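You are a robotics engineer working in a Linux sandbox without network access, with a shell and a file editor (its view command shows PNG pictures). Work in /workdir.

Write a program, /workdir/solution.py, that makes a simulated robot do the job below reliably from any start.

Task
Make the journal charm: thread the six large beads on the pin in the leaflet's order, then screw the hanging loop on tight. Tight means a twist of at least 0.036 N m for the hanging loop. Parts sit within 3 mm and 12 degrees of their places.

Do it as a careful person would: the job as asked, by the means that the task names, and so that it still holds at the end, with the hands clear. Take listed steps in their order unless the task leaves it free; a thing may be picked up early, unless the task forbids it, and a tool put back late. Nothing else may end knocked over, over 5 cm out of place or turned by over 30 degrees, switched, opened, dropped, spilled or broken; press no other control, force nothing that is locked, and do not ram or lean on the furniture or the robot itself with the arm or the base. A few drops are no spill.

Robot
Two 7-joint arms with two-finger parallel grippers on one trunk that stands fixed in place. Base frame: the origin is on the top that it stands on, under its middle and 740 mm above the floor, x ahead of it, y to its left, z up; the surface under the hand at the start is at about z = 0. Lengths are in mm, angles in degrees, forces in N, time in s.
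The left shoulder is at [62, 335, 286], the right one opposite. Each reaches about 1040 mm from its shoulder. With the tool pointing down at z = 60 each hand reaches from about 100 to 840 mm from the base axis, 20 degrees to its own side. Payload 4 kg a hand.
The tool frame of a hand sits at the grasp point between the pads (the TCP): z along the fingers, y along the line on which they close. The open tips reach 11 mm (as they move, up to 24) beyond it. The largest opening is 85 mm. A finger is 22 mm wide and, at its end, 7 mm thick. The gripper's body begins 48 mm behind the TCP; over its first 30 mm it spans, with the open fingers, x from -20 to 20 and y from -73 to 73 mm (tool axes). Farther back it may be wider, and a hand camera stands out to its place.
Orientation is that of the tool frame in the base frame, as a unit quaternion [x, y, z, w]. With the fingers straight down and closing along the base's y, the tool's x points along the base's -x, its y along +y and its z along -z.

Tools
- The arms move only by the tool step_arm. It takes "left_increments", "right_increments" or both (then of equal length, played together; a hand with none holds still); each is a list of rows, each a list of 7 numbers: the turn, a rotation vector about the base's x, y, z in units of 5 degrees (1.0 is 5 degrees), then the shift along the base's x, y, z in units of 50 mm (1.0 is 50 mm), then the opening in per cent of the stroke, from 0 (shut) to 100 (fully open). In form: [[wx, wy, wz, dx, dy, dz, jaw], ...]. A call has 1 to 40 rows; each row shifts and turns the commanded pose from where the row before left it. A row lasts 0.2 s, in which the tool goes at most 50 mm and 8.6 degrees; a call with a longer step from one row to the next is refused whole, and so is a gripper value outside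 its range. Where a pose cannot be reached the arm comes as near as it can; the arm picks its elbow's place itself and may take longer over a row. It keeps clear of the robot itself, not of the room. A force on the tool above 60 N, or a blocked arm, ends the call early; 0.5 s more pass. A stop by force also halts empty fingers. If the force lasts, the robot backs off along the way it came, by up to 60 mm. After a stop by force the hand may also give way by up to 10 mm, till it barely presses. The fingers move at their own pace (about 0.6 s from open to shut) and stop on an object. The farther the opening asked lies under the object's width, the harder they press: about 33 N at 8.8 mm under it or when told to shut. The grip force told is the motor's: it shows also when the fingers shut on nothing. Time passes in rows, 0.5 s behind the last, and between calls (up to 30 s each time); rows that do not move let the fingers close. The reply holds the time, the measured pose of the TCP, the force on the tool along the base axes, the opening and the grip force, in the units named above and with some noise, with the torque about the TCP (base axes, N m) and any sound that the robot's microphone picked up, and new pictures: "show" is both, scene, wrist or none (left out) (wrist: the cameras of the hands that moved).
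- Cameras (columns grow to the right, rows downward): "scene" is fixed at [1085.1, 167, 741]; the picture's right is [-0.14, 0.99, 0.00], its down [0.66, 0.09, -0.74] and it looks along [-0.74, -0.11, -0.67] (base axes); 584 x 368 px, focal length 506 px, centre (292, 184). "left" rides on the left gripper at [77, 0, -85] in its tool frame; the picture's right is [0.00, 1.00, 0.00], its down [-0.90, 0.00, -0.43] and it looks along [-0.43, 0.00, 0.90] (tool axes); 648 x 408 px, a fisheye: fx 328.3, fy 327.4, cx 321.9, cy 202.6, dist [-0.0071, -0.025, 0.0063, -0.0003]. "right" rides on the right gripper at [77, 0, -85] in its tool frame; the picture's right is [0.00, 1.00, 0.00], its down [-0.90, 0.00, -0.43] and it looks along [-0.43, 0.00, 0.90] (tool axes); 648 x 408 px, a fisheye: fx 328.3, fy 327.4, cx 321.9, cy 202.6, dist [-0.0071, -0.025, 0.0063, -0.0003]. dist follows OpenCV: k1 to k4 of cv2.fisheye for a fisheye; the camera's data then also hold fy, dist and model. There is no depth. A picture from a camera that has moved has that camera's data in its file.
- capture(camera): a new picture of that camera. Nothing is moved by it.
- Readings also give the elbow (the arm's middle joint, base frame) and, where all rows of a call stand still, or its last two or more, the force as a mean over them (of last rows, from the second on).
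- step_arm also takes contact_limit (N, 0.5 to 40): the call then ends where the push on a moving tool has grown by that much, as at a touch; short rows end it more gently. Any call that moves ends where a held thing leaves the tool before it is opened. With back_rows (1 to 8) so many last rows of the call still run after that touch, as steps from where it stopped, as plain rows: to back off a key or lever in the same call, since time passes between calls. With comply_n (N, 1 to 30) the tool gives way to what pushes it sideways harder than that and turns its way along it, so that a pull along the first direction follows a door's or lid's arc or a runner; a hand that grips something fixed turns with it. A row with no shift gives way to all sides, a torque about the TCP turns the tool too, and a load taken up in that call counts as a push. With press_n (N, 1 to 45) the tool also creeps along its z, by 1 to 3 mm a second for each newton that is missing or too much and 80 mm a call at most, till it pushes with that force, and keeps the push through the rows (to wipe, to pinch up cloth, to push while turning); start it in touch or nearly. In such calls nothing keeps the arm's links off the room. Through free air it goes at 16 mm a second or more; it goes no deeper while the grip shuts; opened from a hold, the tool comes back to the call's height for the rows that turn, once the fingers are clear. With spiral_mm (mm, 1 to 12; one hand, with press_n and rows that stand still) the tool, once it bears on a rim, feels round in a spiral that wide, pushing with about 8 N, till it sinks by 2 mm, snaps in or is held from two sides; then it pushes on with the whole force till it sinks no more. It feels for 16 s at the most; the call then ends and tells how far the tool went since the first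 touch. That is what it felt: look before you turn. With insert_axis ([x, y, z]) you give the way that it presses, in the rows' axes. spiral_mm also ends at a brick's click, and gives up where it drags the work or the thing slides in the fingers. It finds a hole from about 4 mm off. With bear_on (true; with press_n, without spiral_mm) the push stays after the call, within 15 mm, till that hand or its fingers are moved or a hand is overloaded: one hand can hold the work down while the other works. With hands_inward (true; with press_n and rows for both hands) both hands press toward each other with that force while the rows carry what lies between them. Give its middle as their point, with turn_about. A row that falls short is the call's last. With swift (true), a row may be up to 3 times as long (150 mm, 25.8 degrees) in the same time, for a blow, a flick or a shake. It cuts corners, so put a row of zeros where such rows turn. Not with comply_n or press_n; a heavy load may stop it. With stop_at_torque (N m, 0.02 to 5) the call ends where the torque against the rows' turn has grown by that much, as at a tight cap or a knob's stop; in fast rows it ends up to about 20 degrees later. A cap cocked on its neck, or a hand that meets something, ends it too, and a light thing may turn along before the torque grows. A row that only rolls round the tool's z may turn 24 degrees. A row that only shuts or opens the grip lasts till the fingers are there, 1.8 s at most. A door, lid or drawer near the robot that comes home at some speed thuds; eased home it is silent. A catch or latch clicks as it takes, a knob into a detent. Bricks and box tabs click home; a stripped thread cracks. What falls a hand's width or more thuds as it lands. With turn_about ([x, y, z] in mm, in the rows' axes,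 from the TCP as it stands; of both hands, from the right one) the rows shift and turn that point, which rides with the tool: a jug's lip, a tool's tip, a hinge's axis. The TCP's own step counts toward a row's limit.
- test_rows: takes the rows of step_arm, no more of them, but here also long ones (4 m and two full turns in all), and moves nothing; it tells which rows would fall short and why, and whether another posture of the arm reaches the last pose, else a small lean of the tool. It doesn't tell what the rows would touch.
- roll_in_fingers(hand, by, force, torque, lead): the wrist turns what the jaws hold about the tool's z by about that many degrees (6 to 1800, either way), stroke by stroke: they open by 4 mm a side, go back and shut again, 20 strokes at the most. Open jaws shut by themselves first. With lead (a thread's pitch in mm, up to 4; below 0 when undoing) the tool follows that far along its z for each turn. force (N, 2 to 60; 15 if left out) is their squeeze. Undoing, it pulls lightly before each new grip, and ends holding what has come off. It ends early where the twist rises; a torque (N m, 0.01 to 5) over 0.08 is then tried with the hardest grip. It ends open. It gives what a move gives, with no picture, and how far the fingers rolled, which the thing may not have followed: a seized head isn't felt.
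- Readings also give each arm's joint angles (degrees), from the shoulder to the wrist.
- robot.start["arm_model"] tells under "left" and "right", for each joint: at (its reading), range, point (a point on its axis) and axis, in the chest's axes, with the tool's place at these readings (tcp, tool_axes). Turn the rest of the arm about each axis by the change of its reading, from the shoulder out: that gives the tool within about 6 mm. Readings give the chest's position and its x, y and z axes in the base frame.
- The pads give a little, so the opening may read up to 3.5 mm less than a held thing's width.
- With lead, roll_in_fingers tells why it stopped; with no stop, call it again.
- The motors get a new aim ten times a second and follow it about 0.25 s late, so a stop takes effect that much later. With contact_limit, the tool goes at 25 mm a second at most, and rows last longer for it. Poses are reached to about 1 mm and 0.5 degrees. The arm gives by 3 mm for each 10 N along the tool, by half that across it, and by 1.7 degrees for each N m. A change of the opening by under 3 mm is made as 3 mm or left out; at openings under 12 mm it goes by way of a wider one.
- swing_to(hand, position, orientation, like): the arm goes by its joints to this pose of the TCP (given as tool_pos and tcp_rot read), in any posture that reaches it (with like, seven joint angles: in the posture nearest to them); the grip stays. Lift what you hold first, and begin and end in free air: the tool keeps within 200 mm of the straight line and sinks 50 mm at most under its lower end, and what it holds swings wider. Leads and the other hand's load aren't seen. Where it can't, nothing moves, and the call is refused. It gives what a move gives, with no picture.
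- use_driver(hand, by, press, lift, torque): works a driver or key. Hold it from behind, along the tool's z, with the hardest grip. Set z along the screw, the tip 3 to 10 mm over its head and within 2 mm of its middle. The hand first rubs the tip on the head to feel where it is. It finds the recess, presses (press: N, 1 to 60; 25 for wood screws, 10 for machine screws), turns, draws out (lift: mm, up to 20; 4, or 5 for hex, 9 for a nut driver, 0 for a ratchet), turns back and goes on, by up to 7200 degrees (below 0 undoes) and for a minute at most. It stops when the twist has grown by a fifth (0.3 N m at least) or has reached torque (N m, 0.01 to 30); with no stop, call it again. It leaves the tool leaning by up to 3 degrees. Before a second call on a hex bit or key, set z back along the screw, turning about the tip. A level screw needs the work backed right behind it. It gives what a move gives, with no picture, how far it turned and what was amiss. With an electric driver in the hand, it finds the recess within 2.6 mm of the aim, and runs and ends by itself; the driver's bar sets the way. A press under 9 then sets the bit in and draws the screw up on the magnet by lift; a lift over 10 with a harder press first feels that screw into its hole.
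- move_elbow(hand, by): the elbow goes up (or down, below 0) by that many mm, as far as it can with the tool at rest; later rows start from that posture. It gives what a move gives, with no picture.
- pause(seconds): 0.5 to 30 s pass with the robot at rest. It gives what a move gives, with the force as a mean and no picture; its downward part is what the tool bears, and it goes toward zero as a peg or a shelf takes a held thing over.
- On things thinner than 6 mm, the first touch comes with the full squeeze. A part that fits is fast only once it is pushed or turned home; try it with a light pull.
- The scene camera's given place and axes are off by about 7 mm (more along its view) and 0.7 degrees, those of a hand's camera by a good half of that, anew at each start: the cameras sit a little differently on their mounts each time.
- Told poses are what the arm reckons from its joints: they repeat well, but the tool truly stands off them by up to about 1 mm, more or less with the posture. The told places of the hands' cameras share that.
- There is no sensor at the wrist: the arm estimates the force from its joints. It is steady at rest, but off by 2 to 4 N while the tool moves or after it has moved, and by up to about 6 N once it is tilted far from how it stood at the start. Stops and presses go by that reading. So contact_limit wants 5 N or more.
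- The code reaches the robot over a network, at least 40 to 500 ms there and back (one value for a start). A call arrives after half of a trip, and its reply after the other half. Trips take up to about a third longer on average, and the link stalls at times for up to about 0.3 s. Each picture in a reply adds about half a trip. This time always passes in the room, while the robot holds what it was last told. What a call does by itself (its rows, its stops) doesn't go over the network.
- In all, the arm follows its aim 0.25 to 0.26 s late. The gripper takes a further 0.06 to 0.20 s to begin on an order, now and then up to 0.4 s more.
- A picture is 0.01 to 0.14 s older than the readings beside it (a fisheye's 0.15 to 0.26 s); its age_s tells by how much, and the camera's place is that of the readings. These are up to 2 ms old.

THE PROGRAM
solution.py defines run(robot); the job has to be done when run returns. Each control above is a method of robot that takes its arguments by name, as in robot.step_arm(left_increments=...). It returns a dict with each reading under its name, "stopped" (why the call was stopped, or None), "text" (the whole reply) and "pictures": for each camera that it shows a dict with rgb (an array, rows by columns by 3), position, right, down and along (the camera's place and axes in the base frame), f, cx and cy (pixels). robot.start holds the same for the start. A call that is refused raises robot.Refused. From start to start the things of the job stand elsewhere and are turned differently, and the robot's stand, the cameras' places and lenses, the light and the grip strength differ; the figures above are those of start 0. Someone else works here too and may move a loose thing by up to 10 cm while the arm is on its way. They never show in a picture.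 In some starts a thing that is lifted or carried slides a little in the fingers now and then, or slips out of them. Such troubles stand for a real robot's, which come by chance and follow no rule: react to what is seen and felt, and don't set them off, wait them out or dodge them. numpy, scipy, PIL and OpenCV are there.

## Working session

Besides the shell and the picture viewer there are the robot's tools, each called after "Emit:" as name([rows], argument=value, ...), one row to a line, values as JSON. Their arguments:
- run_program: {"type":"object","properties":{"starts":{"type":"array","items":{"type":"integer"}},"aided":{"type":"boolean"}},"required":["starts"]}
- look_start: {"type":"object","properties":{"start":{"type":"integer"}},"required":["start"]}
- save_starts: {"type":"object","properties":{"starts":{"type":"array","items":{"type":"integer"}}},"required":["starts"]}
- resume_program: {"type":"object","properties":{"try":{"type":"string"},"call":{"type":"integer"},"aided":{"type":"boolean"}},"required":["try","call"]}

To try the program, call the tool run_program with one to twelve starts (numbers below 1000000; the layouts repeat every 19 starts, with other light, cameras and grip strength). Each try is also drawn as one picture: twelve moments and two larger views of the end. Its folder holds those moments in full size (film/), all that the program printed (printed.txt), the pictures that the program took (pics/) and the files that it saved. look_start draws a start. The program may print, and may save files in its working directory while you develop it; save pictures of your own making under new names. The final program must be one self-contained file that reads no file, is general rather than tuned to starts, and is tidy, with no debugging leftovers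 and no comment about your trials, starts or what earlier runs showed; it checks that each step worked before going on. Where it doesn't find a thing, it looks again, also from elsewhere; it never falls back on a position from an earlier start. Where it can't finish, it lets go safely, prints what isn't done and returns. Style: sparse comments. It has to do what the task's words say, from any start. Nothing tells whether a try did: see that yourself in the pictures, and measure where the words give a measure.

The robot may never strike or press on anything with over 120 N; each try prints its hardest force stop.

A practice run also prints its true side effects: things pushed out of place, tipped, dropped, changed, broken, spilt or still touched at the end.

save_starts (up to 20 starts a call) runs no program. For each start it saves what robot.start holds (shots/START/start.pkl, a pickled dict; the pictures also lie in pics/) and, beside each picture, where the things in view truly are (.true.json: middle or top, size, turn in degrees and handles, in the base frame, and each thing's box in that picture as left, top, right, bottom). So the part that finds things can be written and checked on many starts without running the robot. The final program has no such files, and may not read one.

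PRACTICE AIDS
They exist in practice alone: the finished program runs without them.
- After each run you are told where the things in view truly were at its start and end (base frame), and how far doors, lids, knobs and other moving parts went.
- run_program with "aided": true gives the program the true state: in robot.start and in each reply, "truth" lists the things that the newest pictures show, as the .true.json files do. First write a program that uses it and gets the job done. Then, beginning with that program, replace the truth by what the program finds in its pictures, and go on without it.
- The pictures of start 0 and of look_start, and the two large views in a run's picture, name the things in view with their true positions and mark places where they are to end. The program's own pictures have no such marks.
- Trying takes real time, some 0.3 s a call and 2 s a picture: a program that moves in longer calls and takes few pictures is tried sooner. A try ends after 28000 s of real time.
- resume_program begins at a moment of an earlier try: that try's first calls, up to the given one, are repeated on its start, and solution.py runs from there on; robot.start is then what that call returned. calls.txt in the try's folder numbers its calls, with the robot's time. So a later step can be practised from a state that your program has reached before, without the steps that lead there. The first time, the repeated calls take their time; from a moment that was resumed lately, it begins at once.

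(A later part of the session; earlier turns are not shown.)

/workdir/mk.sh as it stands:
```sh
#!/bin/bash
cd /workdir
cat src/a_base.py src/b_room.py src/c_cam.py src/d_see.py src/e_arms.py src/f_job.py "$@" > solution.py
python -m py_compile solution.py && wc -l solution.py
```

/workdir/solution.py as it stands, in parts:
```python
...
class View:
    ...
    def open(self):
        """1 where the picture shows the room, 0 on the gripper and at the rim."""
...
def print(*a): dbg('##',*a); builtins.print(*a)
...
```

```bash
cd /workdir && cat src/f_job.py
```

```text
# ---------------------------------------------------------------- the job

SURVEY = {'right': ((300, -110, 0), (330, -60, 180), (580, -20, 180),    # the lens's x, y and the hand's yaw
                    (250, -150, 270), (520, -120, 270), (420, -50, 90)),
          'left': ((300, 170, 0), (330, 150, 180), (580, 130, 180),
                   (250, 150, 90), (520, 150, 90), (420, 50, 270))}
PROBE_STEP = 1.6
PROBES = (((0, 0), (1, 0), (-1, 0), (0, 1), (0, -1), (2, 0), (-2, 0)),
          ((0, 0), (1, 1), (-1, 1), (1, -1), (-1, -1), (0, 2), (0, -2)),
          ((0, 0), (2, 1), (-2, 1), (2, -1), (-2, -1)))
LOOKING_WIDTH, FIRM_GRIP = 34., 12.
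CAP_GRIP_HEIGHT, CAP_OPENING = 148.5, 24.
TWIST, THREAD_PITCH, LEAST_TURN = .06, .45, 900


class Job:
    def __init__(self, robot):
        self.room = Room()
        self.arms = Arms(robot, self.room)
        self.order = None
        self.hand = HANDS[0]
        self.load = None        # the thing in the fingers, and its grip
        self.doubted = []       # (kind, place) that did not bear a close look
        self.pin_fixes = []
        self.attempts = 0
        self.turned = 0         # degrees that the loop has been screwed
        self.restarted = False

    def loose(self):
        return [kind for kind in BEADS if kind not in self.room.stack] + [LOOP] * (not self.room.capped)

    def retry(self, count, step, *arguments):
        for _ in range(count - 1):
            try:
                return step(*arguments)
            except Trouble as trouble:
                print('  %s' % trouble)
                self.recover()
        return step(*arguments)

    def recover(self):
        """Leave the hand empty and above the work."""
        place = self.arms.aim[self.hand][0]
        if place[2] < 70:
            self.arms.rise(self.hand, 80)
        elif self.room.pin is not None and norm(place[:2] - self.room.pin) < 35:
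            self.arms.rise(self.hand, PIN_TIP + 55)
        if self.load and self.holding():
            self.retry_put_down()
        self.load = None

    # ------------------------------------------------------------ looking

    def view(self, target, distances, **choices):
        self.hand, q = self.room.viewpoint(target, distances, LOOKING_WIDTH, **choices)
        if abs(self.arms.opening[self.hand] - LOOKING_WIDTH) > 10:
            self.arms.shift(self.hand, opening=LOOKING_WIDTH)
        self.arms.travel(self.hand, q)
        return self.arms.look(self.hand)

    def sweep(self, hand, stations):
        views = []
        for x, y, yaw in stations:
            R = attitude(yaw, 25)
            self.arms.travel(hand, inverse(hand, np.array([x, y, 450]) - R @ LENS_PLACE, R, False))
            views.append(self.arms.look(hand, opening=STROKE))
        calibrate(views)
        return views

    def survey(self, count):
        room = self.room
        room.leaflet, room.pin, room.things, room.clutter = None, None, {}, []
        for hand in HANDS:
            self.arms.rise(hand, 400)
        for hand in HANDS:
            attempt(self.arms.park, hand)
        views = [view for hand in HANDS for view in self.sweep(hand, SURVEY[hand][:count])]
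        room.leaflet = find_leaflet(views, room)
        room.pin = find_stand(views, room)
        if room.leaflet is None or room.pin is None:
            raise Trouble('the leaflet or the stand was not found')
        room.coasters = find_coasters(views, room, (400, 0), 480)
        self.notice(views, (400, 0), 440, 2)

    def read_leaflet(self):
        leaflet = self.room.leaflet
        for aside in (0, 30, -30):
            view = attempt(self.view, leaflet.face_point(*np.array([0., 160.])), (420, 470, 370, 320),
                           yaws=leaflet.facing + 180 + aside + np.arange(-20, 21, 10), pitches=(-25, -15, -5))
            self.order = view and read_order(view, leaflet)
            if self.order:
                return print('order: ' + ', '.join(kind.name for kind in self.order))
        raise Trouble('the leaflet could not be read')

    def views_around(self, target, distances, enough):
        views, first = [], self.room.dice.uniform(0, 360)
        for yaw in first + np.array([0, 90, 180, 270]):
            view = attempt(self.view, target, distances, yaws=yaw + np.arange(-30, 31, 10), pitches=(-30, -15, 0))
            views += [view] if view else []
            if len(views) == enough:
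                break
        if not views:
            raise Trouble('no view from the side')
        return views

    def locate_pin(self):
        place = find_pin(self.views_around(np.r_[self.room.pin, 90], (200, 240), 4), self.room.pin)
        if place is None:
            raise Trouble('the pin was not seen on its stand')
        self.room.pin = place

    def notice(self, views, middle, reach, step, wanted=None):
        """Bring the things and the clutter up to date; only the wanted or a lost thing may turn up elsewhere."""
        def near(point, places, distance=14):
            return any(norm(point[:2] - place[:2]) < distance for place in places)

        room = self.room
        found = Chart(views, room, middle, reach, step, 9).parts(self.loose())
        last = room.things.pop(wanted, None)
        for kind, candidates in found.items():
            if kind in room.things:
                continue
            taken = [thing.centre for thing in room.things.values()] + [p for k, p in self.doubted if k is kind]
            fitting = [(score + .2 * (kind is wanted and last is not None and near(point, [last.centre])), point)
                       for score, point in candidates
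                       if not near(point, taken) and score > (.5 if near(point, room.clutter) else .33)]
            if fitting:
                point = max(fitting, key=lambda f: f[0])[1]
                floor = room.floor_at(point)
                room.things[kind] = Thing(kind, np.r_[point[:2], floor + kind.half], floor=floor)
        known = [thing.centre for thing in room.things.values()]
        room.clutter = [point for point in room.clutter if not near(point, known, 10)]
        for kind, candidates in found.items():
            for score, point in candidates:
                if score > (.2 if kind.has_small_twin else .5) and not near(point, known + room.clutter):
                    room.clutter.append(np.r_[point[:2], room.floor_at(point) + 6])

    def look_for(self, kind, target, distances):
        view = self.view(target, distances)
        self.notice([view], target, distances[0] * .7, distances[0] / 190, kind)
        return view

    def find(self, kind):
        """A near view of the thing, wherever it now is."""
        room = self.room
        start = room.things[kind].centre if kind in room.things else self.arms.aim[self.hand][0] * [1, 1, 0]
        stations = grid((100, 330, 560, 790), (-320, -100, 120, 340), [0]) + room.dice.uniform(-70, 70, 3) * [1, 1, 0]
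        stations = stations[(room.leaflet.distance(stations) > 20) & (room.leaflet.wall_distance(stations) > 40)]
        for station in [None, start, *stations[np.argsort(norm(stations - start))]]:
            if station is not None:
                attempt(self.look_for, kind, station, (380, 430, 330))
            for _ in range(3):
                if kind not in room.things:
                    break
                target = room.things[kind].centre
                view = self.look_for(kind, target, (220, 260, 300))
                if kind in room.things and norm(room.things[kind].centre - target) < 25:
                    return view
        self.doubted = []
        raise Trouble('the %s was not found' % kind.name)

    def inspect(self, kind, closely):
        """Find the thing and measure how it lies."""
        room = self.room
        views = [self.find(kind)]
        thing = room.things[kind]
        ground = np.r_[thing.centre[:2], thing.floor]
        axis, plainness = find_axis(views, kind, ground)
        if closely or plainness < .5 or (kind is not LOOP and axis[2] < 1):
            views += self.views_around(thing.centre, (170, 200), 4)
            axis, plainness = find_axis(views, kind, ground)
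        centre, filled, fit = find_centre(views, kind, resting(kind, ground, axis), axis)
        if filled < .28 or is_small(views, kind, ground, fit):
            self.doubted.append((kind, ground))
            for other in [k for k in room.things if k is kind or norm(np.subtract(k.tint, kind.tint)) < .4]:
                room.clutter.append(room.things.pop(other).centre)
            raise Trouble('that was not the %s' % kind.name)
        room.things[kind] = Thing(kind, centre, axis, thing.floor)
        return room.things[kind]

    # ------------------------------------------------------------ handling

    def holding(self):
        arms, hand = self.arms, self.hand
        return arms.width(hand) > arms.opening[hand] + 1 and arms.squeeze(hand) > 4

    def check_hold(self):
        if not self.holding():
            raise Trouble('the %s is not in the fingers' % self.load[0].kind.name)

    def measure_from_above(self, thing, grip):
        """The thing as the gripping hand sees it; next to a coaster's edge a second view tells what it lies on."""
        arms, room, kind = self.arms, self.room, thing.kind
        views, above = [arms.look(grip.hand, opening=grip.width)], arms.aim[grip.hand][0]
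        floors = {room.floor_at(thing.centre + offset) for offset in 5 * circle(8)} | {thing.floor}
        if len(floors) > 1:
            aside = [to for to in above + 55 * circle(8) if arms.can_reach(grip.hand, to)]
            if aside:
                views.append(arms.look(grip.hand, min(aside, key=lambda to: to @ grip.axes[:, 0])))
                arms.shift(grip.hand, above)
        fits = {floor: find_centre(views, kind, thing.centre + (floor - thing.floor) * UP, thing.axis)
                for floor in floors}
        floor = max(fits, key=lambda f: fits[f][2] + .1 * (f == thing.floor))
        centre, filled, _ = fits[floor]
        if filled < .15:
            raise Trouble('the %s has moved' % kind.name)
        return Thing(kind, centre, thing.axis, floor)

    def pick(self, thing, grip, thread):
        arms, room, kind = self.arms, self.room, thing.kind
        hand = self.hand = grip.hand
        if arms.opening[hand] != grip.width:
            arms.shift(hand, opening=grip.width)
        for last in (False, True):
            arms.travel(hand, inverse(hand, grip.place + 45 * UP, grip.axes, grip.flipped))
            before, thing = thing, self.measure_from_above(thing, grip)
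            room.things[kind] = thing
            grip.place = grip.place + thing.centre - before.centre
            if thing.floor == before.floor and norm(thing.centre - before.centre) < 2.5:
                break
            grip = room.grips(thing, (hand,), thread)
            if last or grip.hand is None:
                raise Trouble('the %s is not where it was' % kind.name)
        arms.shift(hand, grip.place + 14 * UP)
        if arms.shift(hand, grip.place, step=3, contact_limit=8) and arms.aim[hand][0][2] > grip.place[2] + 2:
            raise Trouble('the fingers met something beside the %s' % kind.name)
        view = arms.look(hand)
        centre, filled, fit = find_centre([view], kind, thing.centre, thing.axis)
        if filled < .1 and fit < 1:
            raise Trouble('the %s has moved' % kind.name)
        if filled < .3 or norm(centre - thing.centre) > 2.5:
            centre = thing.centre
        grip.held = view.to_tool((centre + thing.centre) / 2) * [1, 0, 1]
        arms.shift(hand, opening=2 * min(extent(kind, grip.axis[1]), kind.radius) - 5, rest=2)
        if arms.squeeze(hand) < FIRM_GRIP:
            arms.shift(hand, opening=0, rest=2)
        if not self.holding():
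            arms.shift(hand, opening=grip.width)
            raise Trouble('the %s was missed' % kind.name)
        self.load = thing, grip
        del room.things[kind]
        arms.shift(hand, grip.place + 70 * UP, step=12)
        self.check_hold()

    def put_down(self):
        arms, room, hand = self.arms, self.room, self.hand
        thing, grip = self.load
        arms.travel(hand, room.resting_place(thing, grip))
        above, R = arms.aim[hand]
        arms.shift(hand, above - (SET_DOWN - 15) * UP)
        arms.shift(hand, above - (SET_DOWN - .3) * UP, step=2, contact_limit=7)
        centre = arms.pose(hand)[0] + R @ grip.held
        arms.shift(hand, opening=grip.width, rest=2)
        self.load = None
        room.things[thing.kind] = Thing(thing.kind, centre)
        arms.shift(hand, above)

    def retry_put_down(self):
        for _ in range(3):
            try:
                return self.put_down()
            except Trouble as trouble:
                print('  %s' % trouble)
                if not self.load or not self.holding():
                    return
        raise Trouble('the %s could not be set down' % self.load[0].kind.name)

    def go_over_pin(self):
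        thing, grip = self.load
        postures, costs = self.room.threading_poses(self.hand, thing.kind, grip.held, upright_pitch(grip.axis))
        for i in np.argsort(costs)[:min(4, np.isfinite(costs).sum())]:
            try:
                return self.arms.travel(self.hand, postures[i])
            except Trouble as trouble:
                print('  %s' % trouble)
                self.check_hold()
        raise Trouble('no way to hold the %s over the pin' % thing.kind.name)

    def side_steps(self):
        """Places to the left and right from which the pin shows past the fingers."""
        above, R = self.arms.aim[self.hand]
        back = -55 * max(R[2, 0], 0) * R[:, 2] * [1, 1, 0]
        for sign in (1, -1):
            choices = [above + back + sign * aside * R[:, 1] for aside in (40, 28)]
            yield next((to for to in choices if self.arms.can_reach(self.hand, to)), None)

    def take_aim(self):
        """The pin's place as this posture sees it; the grip is corrected for any slide."""
        arms, room, hand = self.arms, self.room, self.hand
        thing, grip = self.load
        above = arms.aim[hand][0]
        views = [arms.look(hand, to) for to in list(self.side_steps()) if to is not None]
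        views.append(arms.look(hand, above))
        self.check_hold()
        pin, fit = refine_pin(views, room)
        if fit < .6 or norm(pin - room.pin) > 4:
            pin = room.pin
        elif abs(upright_pitch(grip.axis)) < 35:
            self.pin_fixes.append(pin)
            room.pin = np.mean(self.pin_fixes, 0)
        grip.held, grip.axis = find_in_hand(views, thing.kind, grip.held, grip.axis)
        return pin

    def insert(self, pin, probes):
        """Feel for the hole; on success the pin is in it, and the place of first entry is returned."""
        arms, hand = self.arms, self.hand
        thing, grip = self.load
        kind, R = thing.kind, arms.aim[hand][1]
        entry = np.r_[pin, PIN_TIP] - R @ (grip.held - kind.half * grip.axis)
        depth, enough = (4.5, 2.) if kind is LOOP else (2 * kind.half + 4, 5.)
        for place in entry + PROBE_STEP * np.array(probes) @ [np.cross(UP, R[:, 1]), R[:, 1]]:
            arms.shift(hand, place + 5 * UP, step=4, contact_limit=8)
            arms.shift(hand, place - depth * UP, step=1, contact_limit=6)
            self.check_hold()
            if place[2] - arms.pose(hand)[0][2] > enough:
                return place
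            arms.shift(hand, place + 5 * UP)
        arms.shift(hand, entry + HOVER * UP)
        return None

    def release_on_pin(self, entry):
        """Guide a bead down as far as the hand has room, and let go."""
        arms, room, hand = self.arms, self.room, self.hand
        kind, (place, R) = self.load[0].kind, arms.aim[hand]
        width = 2 * kind.radius + 8
        depths = np.arange(entry[2] - place[2] + 2, PIN_TIP - room.stack_top() - 3, 2.)
        if kind is not LOOP and len(depths) and depths[0] > 2 * kind.half + 5:
            q = inverse(hand, entry - depths[:, None] * UP, R, room.joints[hand][5] < 0)
            small, large = room.clearance(hand, q, width, kind)
            depths = depths[np.cumprod((small > 2) & (large > 8) & (joint_room(q) > 3)) > 0]
            if len(depths):
                arms.shift(hand, entry - depths[-1] * UP, step=4, contact_limit=8)
        arms.shift(hand, opening=width, rest=2)
        self.load = None
        arms.shift(hand, entry + (HOVER + 20 * (kind is LOOP)) * UP)

    def on_pin(self, kind):
        """Whether the thing sits on top of the stack; if the hand can't tell from where it is, it looks again."""
        room = self.room
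        centre = np.r_[room.pin, room.stack_top() + kind.half + 3 * (kind is LOOP)]
        room.capped = kind is LOOP
        seen = shows(self.arms.look(self.hand), kind, centre) \
            or any(shows(view, kind, centre) for view in self.views_around(centre, (190, 230), 2))
        room.capped &= seen
        return seen

    def fetch(self, kind):
        """Take the thing; if it lies awkwardly, move it to a clear spot first."""
        room = self.room
        thing = self.inspect(kind, self.attempts > 2)
        grip = room.grips(thing)
        if grip.cost > 30 and (self.attempts < 5 or grip.hand is None):
            handier = room.grips(thing, thread=False)
            if handier.cost + 15 < grip.cost:
                self.pick(thing, handier, False)
                self.retry_put_down()
                thing = self.inspect(kind, False)
                grip = room.grips(thing)
        if grip.hand is None:
            raise Trouble('no way to take the %s' % kind.name)
        self.pick(thing, grip, True)

    def thread(self):
        thing, grip = self.load
        for probes in PROBES:
            self.go_over_pin()
            pin = self.take_aim()
            if abs(grip.axis[1]) > .35:
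                raise Trouble('the %s sits askew in the fingers' % thing.kind.name)
            if angle_between(self.arms.aim[self.hand][1] @ grip.axis, UP) < 22:
                entry = self.insert(pin, probes)
                if entry is not None:
                    return self.release_on_pin(entry)
        raise Trouble('the hole of the %s was not found' % thing.kind.name)

    def mount(self, kind):
        room = self.room
        self.attempts += 1
        if kind in room.things or not self.on_pin(kind):
            self.fetch(kind)
            self.thread()
            if not self.on_pin(kind):
                raise Trouble('the %s is not on the pin' % kind.name)
        if kind is not LOOP:
            room.stack.append(kind)
        print('%s is on the pin' % kind.name)

    def thread_on(self, kind):
        self.attempts = 0
        self.retry(10, self.mount, kind)

    def roll(self, degrees, force):
        """Turn the loop; returns whether its twist rose to the torque asked for, and how far the fingers rolled."""
        arms, hand = self.arms, self.hand
        reply = arms.call('roll_in_fingers', hand=hand, by=degrees, force=force, torque=TWIST,
                          lead=float(np.copysign(THREAD_PITCH, degrees)))
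        arms.aim[hand], arms.opening[hand] = arms.pose(hand), min(arms.width(hand), STROKE)
        stopped = reply['stopped'] or ''
        if 'nothing' in stopped:
            self.room.capped = False
            raise Trouble('the fingers missed the loop')
        return 'twist' in stopped, abs(reply['fingers rolled'])

    def reach_loop(self, place):
        arms, yaws = self.arms, np.arange(0, 360, 15.)
        places = np.tile([place + 35 * UP, place], (len(yaws), 1, 1))
        plans = [(cost + .03 * abs(q[6]), hand, q) for hand in HANDS
                 for q, cost in zip(*self.room.rate(hand, places, attitude(yaws, 0), CAP_OPENING, .3, LOOP))]
        cost, hand, q = min(plans, key=lambda plan: plan[0])
        if not np.isfinite(cost):
            raise Trouble('no way to reach the loop from above')
        self.hand = hand
        arms.travel(hand, q)
        arms.shift(hand, opening=CAP_OPENING)
        if arms.shift(hand, place, step=3, contact_limit=8):
            raise Trouble('the fingers met the loop')

    def tighten(self):
        arms, room = self.arms, self.room
        if not room.capped:
            self.turned = 0
            self.thread_on(LOOP)
        place = np.r_[room.pin, CAP_GRIP_HEIGHT]
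        self.reach_loop(place)
        tight = False
        for _ in range(10):
            arms.shift(self.hand, place - min(3, self.turned * THREAD_PITCH / 360) * UP)
            bound, rolled = self.roll(450, 15 if self.turned < 2700 else 30)
            self.turned += rolled
            tight = bound and rolled < 30
            if tight:
                break
        if tight and self.turned < LEAST_TURN and not self.restarted:
            print('  the thread binds early; starting it anew')
            self.roll(-self.turned - 120, 15)
            arms.shift(self.hand, place, step=1, contact_limit=6)
            self.turned, self.restarted, tight = 0, True, False
        arms.shift(self.hand, opening=CAP_OPENING + 2, rest=2)
        arms.shift(self.hand, place + 40 * UP)
        if not (self.on_pin(LOOP) and tight):
            raise Trouble('the loop is not tight')
        print('hanging loop is tight')

    def take_stock(self, stations):
        self.survey(stations)
        self.retry(2, self.read_leaflet)
        self.retry(3, self.locate_pin)
        return True

    def work(self):
        if not attempt(self.take_stock, 3):
            self.retry(2, self.take_stock, 6)
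        for kind in self.order + [LOOP]:
            self.thread_on(kind)
        self.retry(4, self.tighten)

    def finish(self):
        attempt(self.recover)
        for hand in HANDS:
            attempt(self.arms.park, hand)


def run(robot):
    job = Job(robot)
    try:
        job.work()
    except Trouble as trouble:
        left = ['thread the ' + kind.name for kind in job.order or BEADS if kind not in job.room.stack]
        print('stopped: %s. Not done: %s' % (trouble, ', '.join(left + ['screw the hanging loop on tight'])))
    job.finish()
```

```bash
cd /workdir && cp -r src src_v3 && ./mk.sh && awk 'length>120{print FILENAME": "FNR": "length}' solution.py; python -m pyflakes solution.py 2>&1 | head; python - <<'E'
import ast,re
s=open('/workdir/solution.py').read()
t=ast.parse(s)
names=set()
for n in ast.walk(t):
    if isinstance(n,(ast.FunctionDef,ast.ClassDef)): names.add(n.name)
for n in t.body:
    if isinstance(n,ast.Assign):
        for x in ast.walk(n.targets[0]):
            if isinstance(x,ast.Name): names.add(x.id)
print([n for n in names if len(re.findall(r'\b'+n+r'\b',s))<2])
print(re.findall(r'\n\n\n\n+',s))
for m in re.finditer(r'# -{20,} .*',s): print(repr(s[m.start()-4:m.end()+3]))
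print([w for w in ('truth','open(','pickle','imwrite','debug','TODO') if w in s])
E
tail -c 200 solution.py | cat -A | tail -3
```

```text
1551 solution.py
python3.13: No module named pyflakes
['run']
[]
'e\n\n\n# ---------------------------------------------------------------- geometry\n\nd'
')\n\n\n# ---------------------------------------------------------------- planning\n\nd'
't\n\n\n# ---------------------------------------------------------------- pictures\n\nd'
')\n\n\n# ---------------------------------------------------------------- finding things\n\nW'
']\n\n\n# ---------------------------------------------------------------- measuring\n\nd'
'1\n\n\n# ---------------------------------------------------------------- motion\n\nc'
'6\n\n\n# ---------------------------------------------------------------- the job\n\nS'
'    # ------------------------------------------------------------ looking\n\n '
'    # ------------------------------------------------------------ handling\n\n '
['open(']
 kind.name for kind in job.order or BEADS if kind not in job.room.stack]$
        print('stopped: %s. Not done: %s' % (trouble, ', '.join(left + ['screw the hanging loop on tight'])))$
    job.finish()$
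```

Emit:
run_program(starts=[200,201,202,203,204,205,206,207,208,209,210,211])

```text
start 200: the program ran to its end; ended at 5512 s after 2497 calls; force stops 0; side effects: none; picture: runs/029_start200/film.png
truly, at the start (base frame, mm): large black bead middle [472.0, 137.0, 5.0], turned -47.0 degrees; large teal bead middle [517.0, 153.0, 13.0], turned 33.0 degrees; large cream bead middle [566.0, 29.0, 8.0], turned -50.0 degrees; large red bead middle [559.0, -14.0, 8.0], turned -27.0 degrees; large blue bead middle [523.0, -119.0, 6.0], turned -169.0 degrees; large yellow bead middle [361.0, -75.0, 6.0], turned -171.0 degrees; hanging loop middle [709.0, -97.0, 6.0], turned -142.0 degrees; leaflet middle [468.0, -297.0, 133.0], turned 177.0 degrees; charm pin middle [500.0, 45.0, 67.0], turned 180.0 degrees; small teal bead middle [370.0, 20.0, 11.0], turned 180.0 degrees; small red bead middle [559.0, 192.0, 11.0], turned 177.0 degrees; cork coaster middle [335.0, 45.0, 3.0], turned 180.0 degrees; cork coaster middle [597.0, 160.0, 3.0], turned 177.0 degrees
truly, at the end (base frame, mm): large black bead middle [499.0, 46.0, 46.0], turned -46.0 degrees; large teal bead middle [498.0, 46.0, 57.0], turned 18.0 degrees; large cream bead middle [498.0, 47.0, 72.0], turned -54.0 degrees; large blue bead middle [496.0, 48.0, 101.0], turned -175.0 degrees; large yellow bead middle [487.0, 29.0, 15.0], turned -84.0 degrees; hanging loop middle [493.0, 41.0, 106.0], turned 154.0 degrees
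order: black bead, teal bead, cream bead, red bead, blue bead, yellow bead
black bead is on the pin
teal bead is on the pin
cream bead is on the pin
red bead is on the pin
blue bead is on the pin
  the hole of the yellow bead was not found
  the hole of the yellow bead was not found
  the hole of the yellow bead was not found
  the yellow bead is not on the pin
  the yellow bead is not on the pin
  the yellow bead is not on the pin
  the yellow bead sits askew in the fingers
  the yellow bead is not on the pin
yellow bead is on the pin
  the hanging loop is not on the pin
  the hanging loop is not on the pin
hanging loop is on the pin
  the fingers missed the loop
  the hanging loop is not on the pin
  the hanging loop is not on the pin
  the hanging loop was not found
  no place to look from
  the hanging loop was not found
  the hanging loop was not found
  the hanging loop was not found
  the hanging loop was not found
  the hanging loop was not found
  the hanging loop was not found
  the hanging loop was not found
  the hanging loop was not found
  the hanging loop was not found
  the hanging loop was not found
  the hanging loop was not found
  the hanging loop was not found
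  the hanging loop was not found
  the hanging loop was not found
  no place to look from
  the hanging loop was not found
  the hanging loop was not found
  the hanging loop was not found
  the hanging loop was not found
  the hanging loop was not found
  the hanging loop was not found
  the hanging loop was not found
  the hanging loop was not found
  the hanging loop was not found
  the hanging loop was not found
  the hanging loop was not found
  the hanging loop was not found
stopped: the hanging loop was not found. Not done: screw the hanging loop on tight

start 201: the program ran to its end; ended at 612 s after 209 calls; force stops 0; side effects: none; picture: runs/029_start201/film.png
truly, at the start (base frame, mm): large black bead middle [330.0, -94.0, 5.0], turned 92.0 degrees; large teal bead middle [276.0, 83.0, 13.0], turned 42.0 degrees; large cream bead middle [241.0, 49.0, 14.0], turned -159.0 degrees; large red bead middle [463.0, -15.0, 8.0], turned 83.0 degrees; large blue bead middle [569.0, 163.0, 6.0], turned 39.0 degrees; large yellow bead middle [522.0, -133.0, 6.0], turned -11.0 degrees; hanging loop middle [784.0, 85.0, 6.0], turned -146.0 degrees; leaflet middle [544.0, -313.0, 133.0], turned 172.0 degrees; charm pin middle [500.0, 45.0, 67.0], turned 180.0 degrees; small teal bead middle [322.0, 28.0, 11.0], turned 166.0 degrees; cork coaster middle [294.0, 60.0, 3.0], turned 166.0 degrees; small red bead middle [625.0, 75.0, 11.0], turned 180.0 degrees; cork coaster middle [665.0, 45.0, 3.0], turned 180.0 degrees
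truly, at the end (base frame, mm): large black bead middle [500.0, 45.0, 46.0], turned 117.0 degrees; large teal bead middle [500.0, 45.0, 57.0], turned 64.0 degrees; large cream bead middle [500.0, 45.0, 72.0], turned -132.0 degrees; large red bead middle [500.0, 45.0, 88.0], turned 84.0 degrees; large blue bead middle [500.0, 45.0, 101.0], turned 25.0 degrees; large yellow bead middle [500.0, 45.0, 113.0], turned -5.0 degrees; hanging loop middle [500.0, 45.0, 130.0], turned -69.0 degrees
order: black bead, teal bead, cream bead, red bead, blue bead, yellow bead
black bead is on the pin
teal bead is on the pin
cream bead is on the pin
red bead is on the pin
blue bead is on the pin
yellow bead is on the pin
hanging loop is on the pin
hanging loop is tight

start 202: the program ran to its end; ended at 685 s after 233 calls; force stops 0; side effects: none; picture: runs/029_start202/film.png
truly, at the start (base frame, mm): large black bead middle [122.0, 80.0, 5.0], turned -81.0 degrees; large teal bead middle [373.0, -24.0, 7.0], turned -95.0 degrees; large cream bead middle [273.0, -137.0, 8.0], turned -167.0 degrees; large red bead middle [286.0, 155.0, 8.0], turned 61.0 degrees; large blue bead middle [135.0, 188.0, 6.0], turned 167.0 degrees; large yellow bead middle [125.0, 124.0, 6.0], turned 21.0 degrees; hanging loop middle [407.0, 278.0, 6.0], turned -22.0 degrees; leaflet middle [515.0, 22.0, 133.0], turned -95.0 degrees; small teal bead middle [230.0, 20.0, 11.0], turned -90.0 degrees; charm pin middle [205.0, 150.0, 67.0], turned -90.0 degrees; cork coaster middle [205.0, -15.0, 3.0], turned -90.0 degrees; small red bead middle [175.0, 275.0, 11.0], turned -90.0 degrees; cork coaster middle [205.0, 315.0, 3.0], turned -90.0 degrees; thread spool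 middle [600.0, 680.0, 22.0], turned -90.0 degrees
truly, at the end (base frame, mm): large black bead middle [205.0, 150.0, 46.0], turned -84.0 degrees; large teal bead middle [205.0, 150.0, 57.0], turned -71.0 degrees; large cream bead middle [205.0, 150.0, 72.0], turned -139.0 degrees; large red bead middle [205.0, 150.0, 88.0], turned 62.0 degrees; large blue bead middle [205.0, 150.0, 101.0], turned 152.0 degrees; large yellow bead middle [205.0, 150.0, 113.0], turned 5.0 degrees; hanging loop middle [205.0, 150.0, 130.0], turned -86.0 degrees
order: black bead, teal bead, cream bead, red bead, blue bead, yellow bead
black bead is on the pin
teal bead is on the pin
cream bead is on the pin
red bead is on the pin
blue bead is on the pin
yellow bead is on the pin
hanging loop is on the pin
hanging loop is tight

start 203: the program ran to its end; ended at 758 s after 249 calls; force stops 0; side effects: none; picture: runs/029_start203/film.png
truly, at the start (base frame, mm): large black bead middle [367.0, -46.0, 5.0], turned -129.0 degrees; large teal bead middle [542.0, -125.0, 7.0], turned 168.0 degrees; large cream bead middle [492.0, -86.0, 8.0], turned -147.0 degrees; large red bead middle [576.0, 226.0, 14.0], turned -116.0 degrees; large blue bead middle [461.0, -2.0, 6.0], turned -84.0 degrees; large yellow bead middle [437.0, -72.0, 6.0], turned 113.0 degrees; hanging loop middle [546.0, 10.0, 6.0], turned -113.0 degrees; charm pin middle [450.0, 95.0, 67.0], turned 180.0 degrees; small red bead middle [559.0, 191.0, 11.0], turned 175.0 degrees; leaflet middle [565.0, -268.0, 133.0], turned -179.0 degrees; small teal bead middle [320.0, 70.0, 11.0], turned 180.0 degrees; cork coaster middle [285.0, 95.0, 3.0], turned 180.0 degrees; cork coaster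 middle [597.0, 158.0, 3.0], turned 175.0 degrees
truly, at the end (base frame, mm): large black bead middle [450.0, 95.0, 46.0], turned -117.0 degrees; large teal bead middle [450.0, 95.0, 57.0], turned -172.0 degrees; large cream bead middle [450.0, 95.0, 72.0], turned -129.0 degrees; large red bead middle [450.0, 95.0, 88.0], turned -132.0 degrees; large blue bead middle [450.0, 95.0, 101.0], turned -67.0 degrees; large yellow bead middle [450.0, 95.0, 113.0], turned 125.0 degrees; hanging loop middle [450.0, 95.0, 130.0], turned 67.0 degrees
order: black bead, teal bead, cream bead, red bead, blue bead, yellow bead
black bead is on the pin
teal bead is on the pin
cream bead is on the pin
red bead is on the pin
blue bead is on the pin
yellow bead is on the pin
  stopped (right hand): the held thing left the tool; the commanded pose is now the measured one
  the hanging loop is not in the fingers
hanging loop is on the pin
hanging loop is tight

start 204: the program ran to its end; ended at 737 s after 243 calls; force stops 0; side effects: none; picture: runs/029_start204/film.png
truly, at the start (base frame, mm): large black bead middle [363.0, -98.0, 5.0], turned -91.0 degrees; large teal bead middle [109.0, 176.0, 7.0], turned 110.0 degrees; large cream bead middle [365.0, -21.0, 8.0], turned -35.0 degrees; large red bead middle [251.0, 262.0, 14.0], turned 135.0 degrees; large blue bead middle [206.0, 92.0, 6.0], turned -155.0 degrees; large yellow bead middle [154.0, 320.0, 6.0], turned -17.0 degrees; hanging loop middle [252.0, 112.0, 12.0], turned -20.0 degrees; leaflet middle [532.0, 145.0, 133.0], turned -86.0 degrees; small teal bead middle [280.0, -80.0, 11.0], turned -90.0 degrees; charm pin middle [255.0, 50.0, 67.0], turned -90.0 degrees; cork coaster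 middle [255.0, -115.0, 3.0], turned -90.0 degrees; cork coaster middle [260.0, 193.0, 3.0], turned -95.0 degrees; small red bead middle [227.0, 156.0, 11.0], turned -95.0 degrees
truly, at the end (base frame, mm): large black bead middle [255.0, 50.0, 46.0], turned -85.0 degrees; large teal bead middle [255.0, 50.0, 57.0], turned 86.0 degrees; large cream bead middle [255.0, 50.0, 72.0], turned -20.0 degrees; large red bead middle [255.0, 50.0, 88.0], turned 125.0 degrees; large blue bead middle [255.0, 50.0, 101.0], turned -170.0 degrees; large yellow bead middle [255.0, 50.0, 113.0], turned 48.0 degrees; hanging loop middle [255.0, 50.0, 130.0], turned 156.0 degrees
order: black bead, teal bead, cream bead, red bead, blue bead, yellow bead
black bead is on the pin
teal bead is on the pin
cream bead is on the pin
red bead is on the pin
blue bead is on the pin
yellow bead is on the pin
hanging loop is on the pin
hanging loop is tight

start 205: the program ran to its end; ended at 626 s after 211 calls; force stops 0; side effects: none; picture: runs/029_start205/film.png
truly, at the start (base frame, mm): large black bead middle [281.0, 97.0, 11.0], turned 101.0 degrees; large teal bead middle [635.0, 49.0, 13.0], turned 22.0 degrees; large cream bead middle [560.0, -30.0, 8.0], turned 14.0 degrees; large red bead middle [368.0, -67.0, 8.0], turned -145.0 degrees; large blue bead middle [608.0, -49.0, 6.0], turned 131.0 degrees; large yellow bead middle [776.0, 89.0, 6.0], turned -75.0 degrees; hanging loop middle [676.0, 185.0, 12.0], turned 172.0 degrees; leaflet middle [626.0, -245.0, 133.0], turned -167.0 degrees; charm pin middle [500.0, 45.0, 67.0], turned 180.0 degrees; small red bead middle [606.0, 143.0, 11.0], turned 171.0 degrees; small teal bead middle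 [371.0, 64.0, 11.0], turned 163.0 degrees; cork coaster middle [345.0, 98.0, 3.0], turned 163.0 degrees; cork coaster middle [641.0, 107.0, 3.0], turned 171.0 degrees
truly, at the end (base frame, mm): large black bead middle [500.0, 45.0, 46.0], turned 113.0 degrees; large teal bead middle [500.0, 45.0, 57.0], turned 11.0 degrees; large cream bead middle [500.0, 45.0, 72.0], turned 12.0 degrees; large red bead middle [500.0, 45.0, 88.0], turned -127.0 degrees; large blue bead middle [500.0, 45.0, 101.0], turned 136.0 degrees; large yellow bead middle [500.0, 45.0, 113.0], turned 46.0 degrees; hanging loop middle [500.0, 45.0, 130.0], turned -27.0 degrees
order: black bead, teal bead, cream bead, red bead, blue bead, yellow bead
black bead is on the pin
teal bead is on the pin
cream bead is on the pin
red bead is on the pin
blue bead is on the pin
yellow bead is on the pin
hanging loop is on the pin
hanging loop is tight

start 206: the program ran to its end; ended at 766 s after 272 calls; force stops 0; side effects: none; picture: runs/029_start206/film.png
truly, at the start (base frame, mm): large black bead middle [95.0, -147.0, 5.0], turned -137.0 degrees; large teal bead middle [201.0, 2.0, 8.0], turned -14.0 degrees; large cream bead middle [160.0, 16.0, 8.0], turned 159.0 degrees; large red bead middle [350.0, -12.0, 8.0], turned 61.0 degrees; large blue bead middle [290.0, -51.0, 6.0], turned -19.0 degrees; large yellow bead middle [180.0, -35.0, 6.0], turned 134.0 degrees; hanging loop middle [445.0, 44.0, 6.0], turned -61.0 degrees; small teal bead middle [280.0, -130.0, 11.0], turned -90.0 degrees; leaflet middle [635.0, 27.0, 133.0], turned -87.0 degrees; cork coaster middle [255.0, -165.0, 3.0], turned -90.0 degrees; glue stick middle [650.0, -530.0,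 49.0], turned -90.0 degrees; cork coaster middle [255.0, 165.0, 3.0], turned -90.0 degrees; charm pin middle [255.0, 0.0, 67.0], turned -90.0 degrees; small red bead middle [225.0, 125.0, 11.0], turned -90.0 degrees
truly, at the end (base frame, mm): large black bead middle [255.0, 0.0, 46.0], turned -133.0 degrees; large teal bead middle [255.0, 0.0, 57.0], turned -178.0 degrees; large cream bead middle [255.0, 0.0, 72.0], turned 178.0 degrees; large red bead middle [255.0, 0.0, 88.0], turned 50.0 degrees; large blue bead middle [255.0, 0.0, 101.0], turned -14.0 degrees; large yellow bead middle [255.0, 0.0, 113.0], turned 139.0 degrees; hanging loop middle [255.0, 0.0, 130.0], turned -87.0 degrees
order: black bead, teal bead, cream bead, red bead, blue bead, yellow bead
black bead is on the pin
teal bead is on the pin
cream bead is on the pin
red bead is on the pin
blue bead is on the pin
yellow bead is on the pin
hanging loop is on the pin
hanging loop is tight

start 207: the program ran to its end; ended at 655 s after 236 calls; force stops 0; side effects: none; picture: runs/029_start207/film.png
truly, at the start (base frame, mm): large black bead middle [222.0, 181.0, 5.0], turned 95.0 degrees; large teal bead middle [469.0, -92.0, 7.0], turned 123.0 degrees; large cream bead middle [349.0, -92.0, 14.0], turned -177.0 degrees; large red bead middle [485.0, -24.0, 8.0], turned 56.0 degrees; large blue bead middle [361.0, 213.0, 6.0], turned 129.0 degrees; large yellow bead middle [493.0, 140.0, 6.0], turned -93.0 degrees; hanging loop middle [569.0, -122.0, 6.0], turned 15.0 degrees; charm pin middle [500.0, 45.0, 67.0], turned 180.0 degrees; small teal bead middle [346.0, -35.0, 11.0], turned -165.0 degrees; leaflet middle [536.0, -311.0, 133.0], turned -173.0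 degrees; cork coaster middle [305.0, -20.0, 3.0], turned -165.0 degrees; small red bead middle [625.0, 75.0, 11.0], turned 180.0 degrees; cork coaster middle [665.0, 45.0, 3.0], turned 180.0 degrees
truly, at the end (base frame, mm): large black bead middle [500.0, 45.0, 46.0], turned 104.0 degrees; large teal bead middle [500.0, 45.0, 57.0], turned 132.0 degrees; large cream bead middle [500.0, 45.0, 72.0], turned -176.0 degrees; large red bead middle [500.0, 45.0, 88.0], turned 57.0 degrees; large blue bead middle [500.0, 45.0, 101.0], turned 111.0 degrees; large yellow bead middle [500.0, 45.0, 113.0], turned -111.0 degrees; hanging loop middle [500.0, 45.0, 130.0], turned 34.0 degrees
order: black bead, teal bead, cream bead, red bead, blue bead, yellow bead
  the black bead has moved
black bead is on the pin
teal bead is on the pin
cream bead is on the pin
red bead is on the pin
blue bead is on the pin
yellow bead is on the pin
hanging loop is on the pin
hanging loop is tight

start 208: the program ran to its end; ended at 704 s after 226 calls; force stops 0; side effects: none; picture: runs/029_start208/film.png
truly, at the start (base frame, mm): large black bead middle [262.0, -51.0, 5.0], turned 14.0 degrees; large teal bead middle [300.0, 171.0, 13.0], turned 161.0 degrees; large cream bead middle [387.0, 168.0, 8.0], turned 144.0 degrees; large red bead middle [690.0, 181.0, 8.0], turned 67.0 degrees; large blue bead middle [230.0, 166.0, 12.0], turned -155.0 degrees; large yellow bead middle [377.0, -70.0, 6.0], turned 13.0 degrees; hanging loop middle [289.0, -9.0, 6.0], turned 79.0 degrees; charm pin middle [400.0, 45.0, 67.0], turned 180.0 degrees; leaflet middle [509.0, -206.0, 133.0], turned -179.0 degrees; small red bead middle [525.0, 75.0, 11.0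], turned 180.0 degrees; small teal bead middle [269.0, 135.0, 11.0], turned -165.0 degrees; cork coaster middle [565.0, 45.0, 3.0], turned 180.0 degrees; cork coaster middle [228.0, 150.0, 3.0], turned -165.0 degrees
truly, at the end (base frame, mm): large black bead middle [400.0, 45.0, 46.0], turned 37.0 degrees; large teal bead middle [400.0, 45.0, 57.0], turned 140.0 degrees; large cream bead middle [400.0, 45.0, 72.0], turned 129.0 degrees; large red bead middle [400.0, 45.0, 88.0], turned 36.0 degrees; large blue bead middle [400.0, 45.0, 101.0], turned 172.0 degrees; large yellow bead middle [400.0, 45.0, 113.0], turned 25.0 degrees; hanging loop middle [400.0, 45.0, 130.0], turned 16.0 degrees
order: black bead, teal bead, cream bead, red bead, blue bead, yellow bead
  the black bead has moved
black bead is on the pin
teal bead is on the pin
cream bead is on the pin
red bead is on the pin
blue bead is on the pin
yellow bead is on the pin
hanging loop is on the pin
hanging loop is tight

start 209: the program ran to its end; ended at 624 s after 219 calls; force stops 0; side effects: none; picture: runs/029_start209/film.png
truly, at the start (base frame, mm): large black bead middle [470.0, 165.0, 5.0], turned 42.0 degrees; large teal bead middle [593.0, 248.0, 7.0], turned -166.0 degrees; large cream bead middle [428.0, -99.0, 8.0], turned 104.0 degrees; large red bead middle [559.0, -6.0, 8.0], turned -151.0 degrees; large blue bead middle [383.0, 174.0, 12.0], turned 34.0 degrees; large yellow bead middle [473.0, -46.0, 6.0], turned -123.0 degrees; hanging loop middle [539.0, -65.0, 6.0], turned 53.0 degrees; leaflet middle [458.0, -335.0, 133.0], turned -180.0 degrees; small teal bead middle [396.0, 99.0, 11.0], turned -146.0 degrees; cork coaster middle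 [353.0, 101.0, 3.0], turned -146.0 degrees; charm pin middle [500.0, 45.0, 67.0], turned 180.0 degrees; cork coaster middle [665.0, 45.0, 3.0], turned 180.0 degrees
truly, at the end (base frame, mm): large black bead middle [500.0, 45.0, 46.0], turned 38.0 degrees; large teal bead middle [500.0, 45.0, 57.0], turned 163.0 degrees; large cream bead middle [500.0, 45.0, 72.0], turned 118.0 degrees; large red bead middle [500.0, 45.0, 88.0], turned -150.0 degrees; large blue bead middle [500.0, 45.0, 101.0], turned 24.0 degrees; large yellow bead middle [500.0, 45.0, 113.0], turned -108.0 degrees; hanging loop middle [500.0, 45.0, 130.0], turned -20.0 degrees
order: black bead, teal bead, cream bead, red bead, blue bead, yellow bead
black bead is on the pin
teal bead is on the pin
  the cream bead has moved
cream bead is on the pin
red bead is on the pin
blue bead is on the pin
yellow bead is on the pin
hanging loop is on the pin
hanging loop is tight

start 210: the program ran to its end; ended at 619 s after 215 calls; force stops 0; side effects: none; picture: runs/029_start210/film.png
truly, at the start (base frame, mm): large black bead middle [724.0, 95.0, 11.0], turned -85.0 degrees; large teal bead middle [285.0, 125.0, 13.0], turned 97.0 degrees; large cream bead middle [483.0, -95.0, 8.0], turned -49.0 degrees; large red bead middle [492.0, -47.0, 8.0], turned 105.0 degrees; large blue bead middle [547.0, 176.0, 6.0], turned 148.0 degrees; large yellow bead middle [632.0, 10.0, 12.0], turned 70.0 degrees; hanging loop middle [639.0, -55.0, 11.0], turned 155.0 degrees; charm pin middle [500.0, 45.0, 67.0], turned 180.0 degrees; small teal bead middle [359.0, 74.0, 11.0], turned 164.0 degrees; cork coaster middle [332.0, 108.0, 3.0], turned 164.0 degrees; leaflet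 middle [609.0, -303.0, 133.0], turned 177.0 degrees; small red bead middle [654.0, 47.0, 11.0], turned -174.0 degrees; cork coaster middle [697.0, 21.0, 3.0], turned -174.0 degrees
truly, at the end (base frame, mm): large black bead middle [500.0, 45.0, 46.0], turned -102.0 degrees; large teal bead middle [500.0, 45.0, 57.0], turned 111.0 degrees; large cream bead middle [500.0, 45.0, 72.0], turned -35.0 degrees; large red bead middle [500.0, 45.0, 88.0], turned 123.0 degrees; large blue bead middle [500.0, 45.0, 101.0], turned 136.0 degrees; large yellow bead middle [500.0, 45.0, 113.0], turned 70.0 degrees; hanging loop middle [500.0, 45.0, 130.0], turned 137.0 degrees
order: black bead, teal bead, cream bead, red bead, blue bead, yellow bead
black bead is on the pin
teal bead is on the pin
cream bead is on the pin
red bead is on the pin
blue bead is on the pin
yellow bead is on the pin
hanging loop is on the pin
hanging loop is tight

start 211: the program ran to its end; ended at 626 s after 225 calls; force stops 0; side effects: none; picture: runs/029_start211/film.png
truly, at the start (base frame, mm): large black bead middle [279.0, -89.0, 5.0], turned -106.0 degrees; large teal bead middle [271.0, 71.0, 13.0], turned -123.0 degrees; large cream bead middle [569.0, 123.0, 8.0], turned 126.0 degrees; large red bead middle [552.0, -56.0, 8.0], turned 161.0 degrees; large blue bead middle [516.0, 160.0, 6.0], turned -127.0 degrees; large yellow bead middle [521.0, -16.0, 6.0], turned -177.0 degrees; hanging loop middle [586.0, 182.0, 6.0], turned 124.0 degrees; leaflet middle [575.0, -314.0, 133.0], turned 168.0 degrees; charm pin middle [500.0, 45.0, 67.0], turned 180.0 degrees; small teal bead middle [366.0, 69.0, 11.0], turned -164.0 degrees; small red bead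 middle [629.0, 16.0, 11.0], turned 168.0 degrees; cork coaster middle [326.0, 84.0, 3.0], turned -164.0 degrees; cork coaster middle [662.0, -21.0, 3.0], turned 168.0 degrees
truly, at the end (base frame, mm): large black bead middle [500.0, 45.0, 46.0], turned -78.0 degrees; large teal bead middle [500.0, 45.0, 57.0], turned -106.0 degrees; large cream bead middle [500.0, 45.0, 72.0], turned 114.0 degrees; large red bead middle [500.0, 45.0, 88.0], turned 167.0 degrees; large blue bead middle [500.0, 45.0, 101.0], turned -145.0 degrees; large yellow bead middle [500.0, 45.0, 113.0], turned -179.0 degrees; hanging loop middle [500.0, 45.0, 130.0], turned -28.0 degrees
order: black bead, teal bead, cream bead, red bead, blue bead, yellow bead
black bead is on the pin
teal bead is on the pin
cream bead is on the pin
red bead is on the pin
blue bead is on the pin
yellow bead is on the pin
hanging loop is on the pin
hanging loop is tight
```

View /workdir/runs/029_start200/film.png

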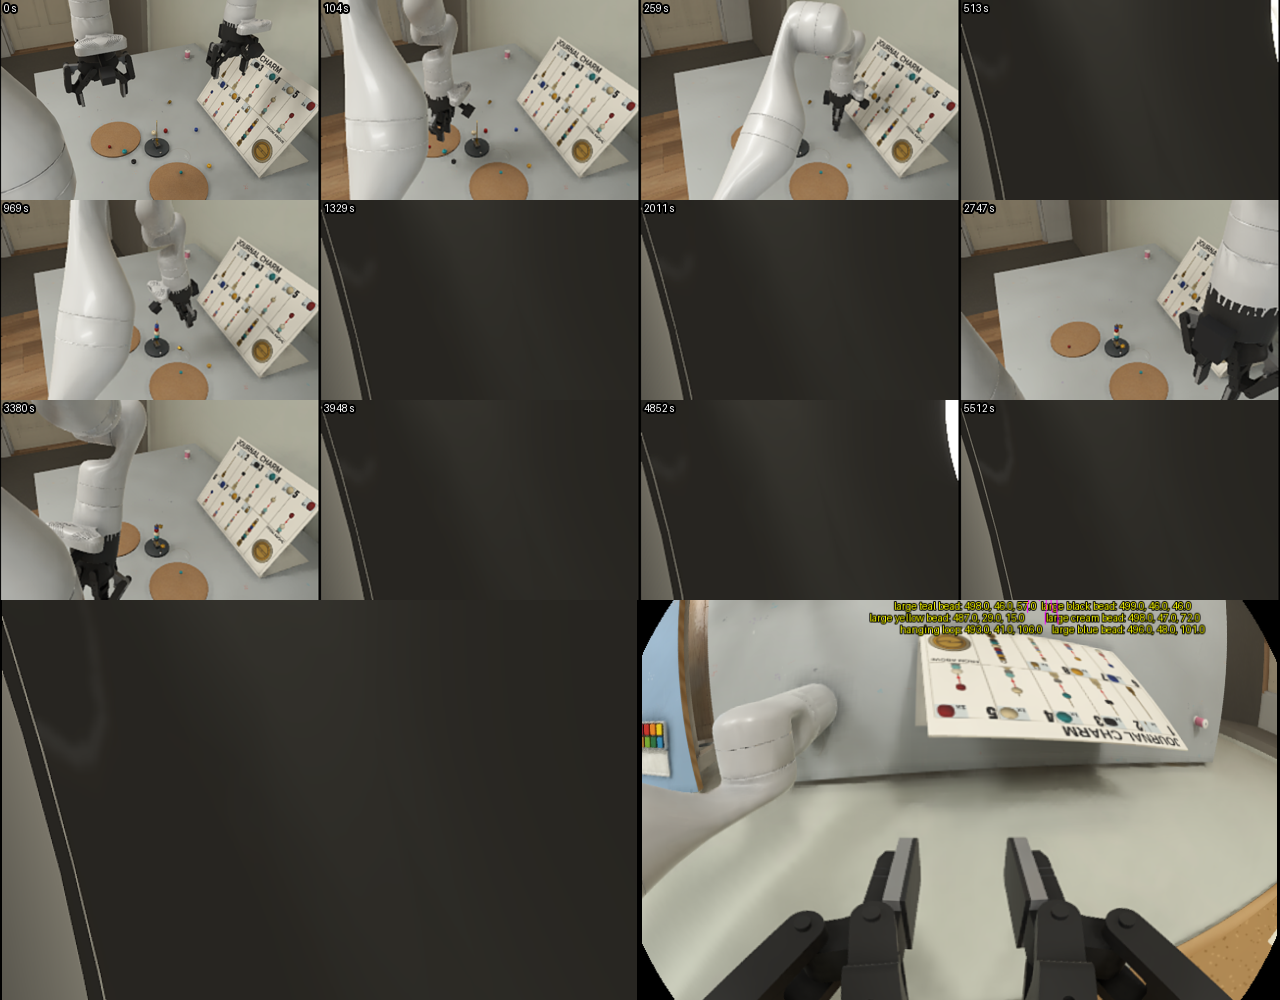

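```bash
cd /workdir/runs/029_start200 && ls | head; ls pics | wc -l; wc -l calls.txt; sed -n 135,260p calls.txt | cut -c1-200
```

```text
calls.txt
film
film.png
pics
printed.txt
solution.py
1568
2497 calls.txt
135 279.6 s step_arm
136 280.9 s step_arm
137 282.3 s step_arm
138 283.4 s step_arm
139 284.4 s step_arm
140 285.5 s step_arm
141 286.7 s swing_to
142 291.2 s swing_to
143 292.2 s step_arm
144 298.3 s swing_to
145 299.4 s step_arm
146 300.7 s step_arm
147 303.5 s swing_to
148 306.1 s swing_to
149 311.9 s swing_to
150 317.5 s swing_to
151 318.5 s step_arm
152 321.8 s swing_to
153 322.8 s step_arm
154 330.3 s swing_to
155 331.3 s step_arm
156 333.1 s step_arm
157 337.2 s swing_to
158 338.2 s step_arm
159 339.4 s step_arm
160 341.0 s step_arm
161 342.0 s step_arm
162 343.4 s step_arm
163 345.2 s step_arm
164 350.4 s swing_to
165 355.1 s swing_to
166 356.7 s swing_to
167 358.3 s step_arm
168 360.2 s step_arm
169 361.9 s step_arm
170 363.8 s step_arm
171 366.4 s step_arm
172 367.2 s step_arm
173 368.1 s step_arm
174 370.2 s step_arm
175 371.1 s step_arm
176 371.9 s step_arm
177 374.2 s step_arm
178 375.1 s step_arm
179 375.9 s step_arm
180 378.1 s step_arm
181 378.9 s step_arm
182 379.8 s step_arm
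183 382.4 s step_arm
184 383.2 s step_arm
185 384.1 s step_arm
186 386.4 s step_arm
187 387.3 s step_arm
188 388.3 s step_arm
189 391.1 s step_arm
190 391.9 s step_arm
191 392.8 s step_arm
192 393.8 s swing_to
193 394.9 s swing_to
194 396.5 s step_arm
195 398.4 s step_arm
196 400.1 s step_arm
197 402.1 s step_arm
198 404.6 s step_arm
199 405.4 s step_arm
200 406.2 s step_arm
201 408.7 s step_arm
202 409.5 s step_arm
203 410.3 s step_arm
204 412.9 s step_arm
205 413.7 s step_arm
206 414.8 s step_arm
207 417.2 s step_arm
208 418.0 s step_arm
209 418.9 s step_arm
210 420.8 s step_arm
211 421.7 s step_arm
212 422.7 s step_arm
213 425.1 s step_arm
214 425.9 s step_arm
215 426.9 s step_arm
216 429.2 s step_arm
217 430.0 s step_arm
218 430.8 s step_arm
219 431.9 s swing_to
220 432.9 s swing_to
221 434.6 s step_arm
222 436.5 s step_arm
223 438.2 s step_arm
224 440.1 s step_arm
225 442.5 s step_arm
226 443.3 s step_arm
227 444.1 s step_arm
228 446.6 s step_arm
229 447.5 s step_arm
230 448.5 s step_arm
231 450.9 s step_arm
232 451.7 s step_arm
233 452.7 s step_arm
234 455.4 s step_arm
235 456.2 s step_arm
236 457.2 s step_arm
237 460.5 s step_arm
238 461.3 s step_arm
239 462.2 s step_arm
240 463.2 s step_arm
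241 465.5 s swing_to
242 468.4 s swing_to
243 471.2 s swing_to
244 472.2 s step_arm
245 474.7 s step_arm
246 476.0 s step_arm
247 477.2 s step_arm
248 478.6 s swing_to
249 479.7 s step_arm
250 484.4 s swing_to
251 485.4 s step_arm
252 489.9 s swing_to
253 490.9 s step_arm
254 495.9 s swing_to
255 497.0 s swing_to
256 498.1 s step_arm
257 507.1 s swing_to
258 508.2 s step_arm
259 513.2 s swing_to
260 514.2 s step_arm
```

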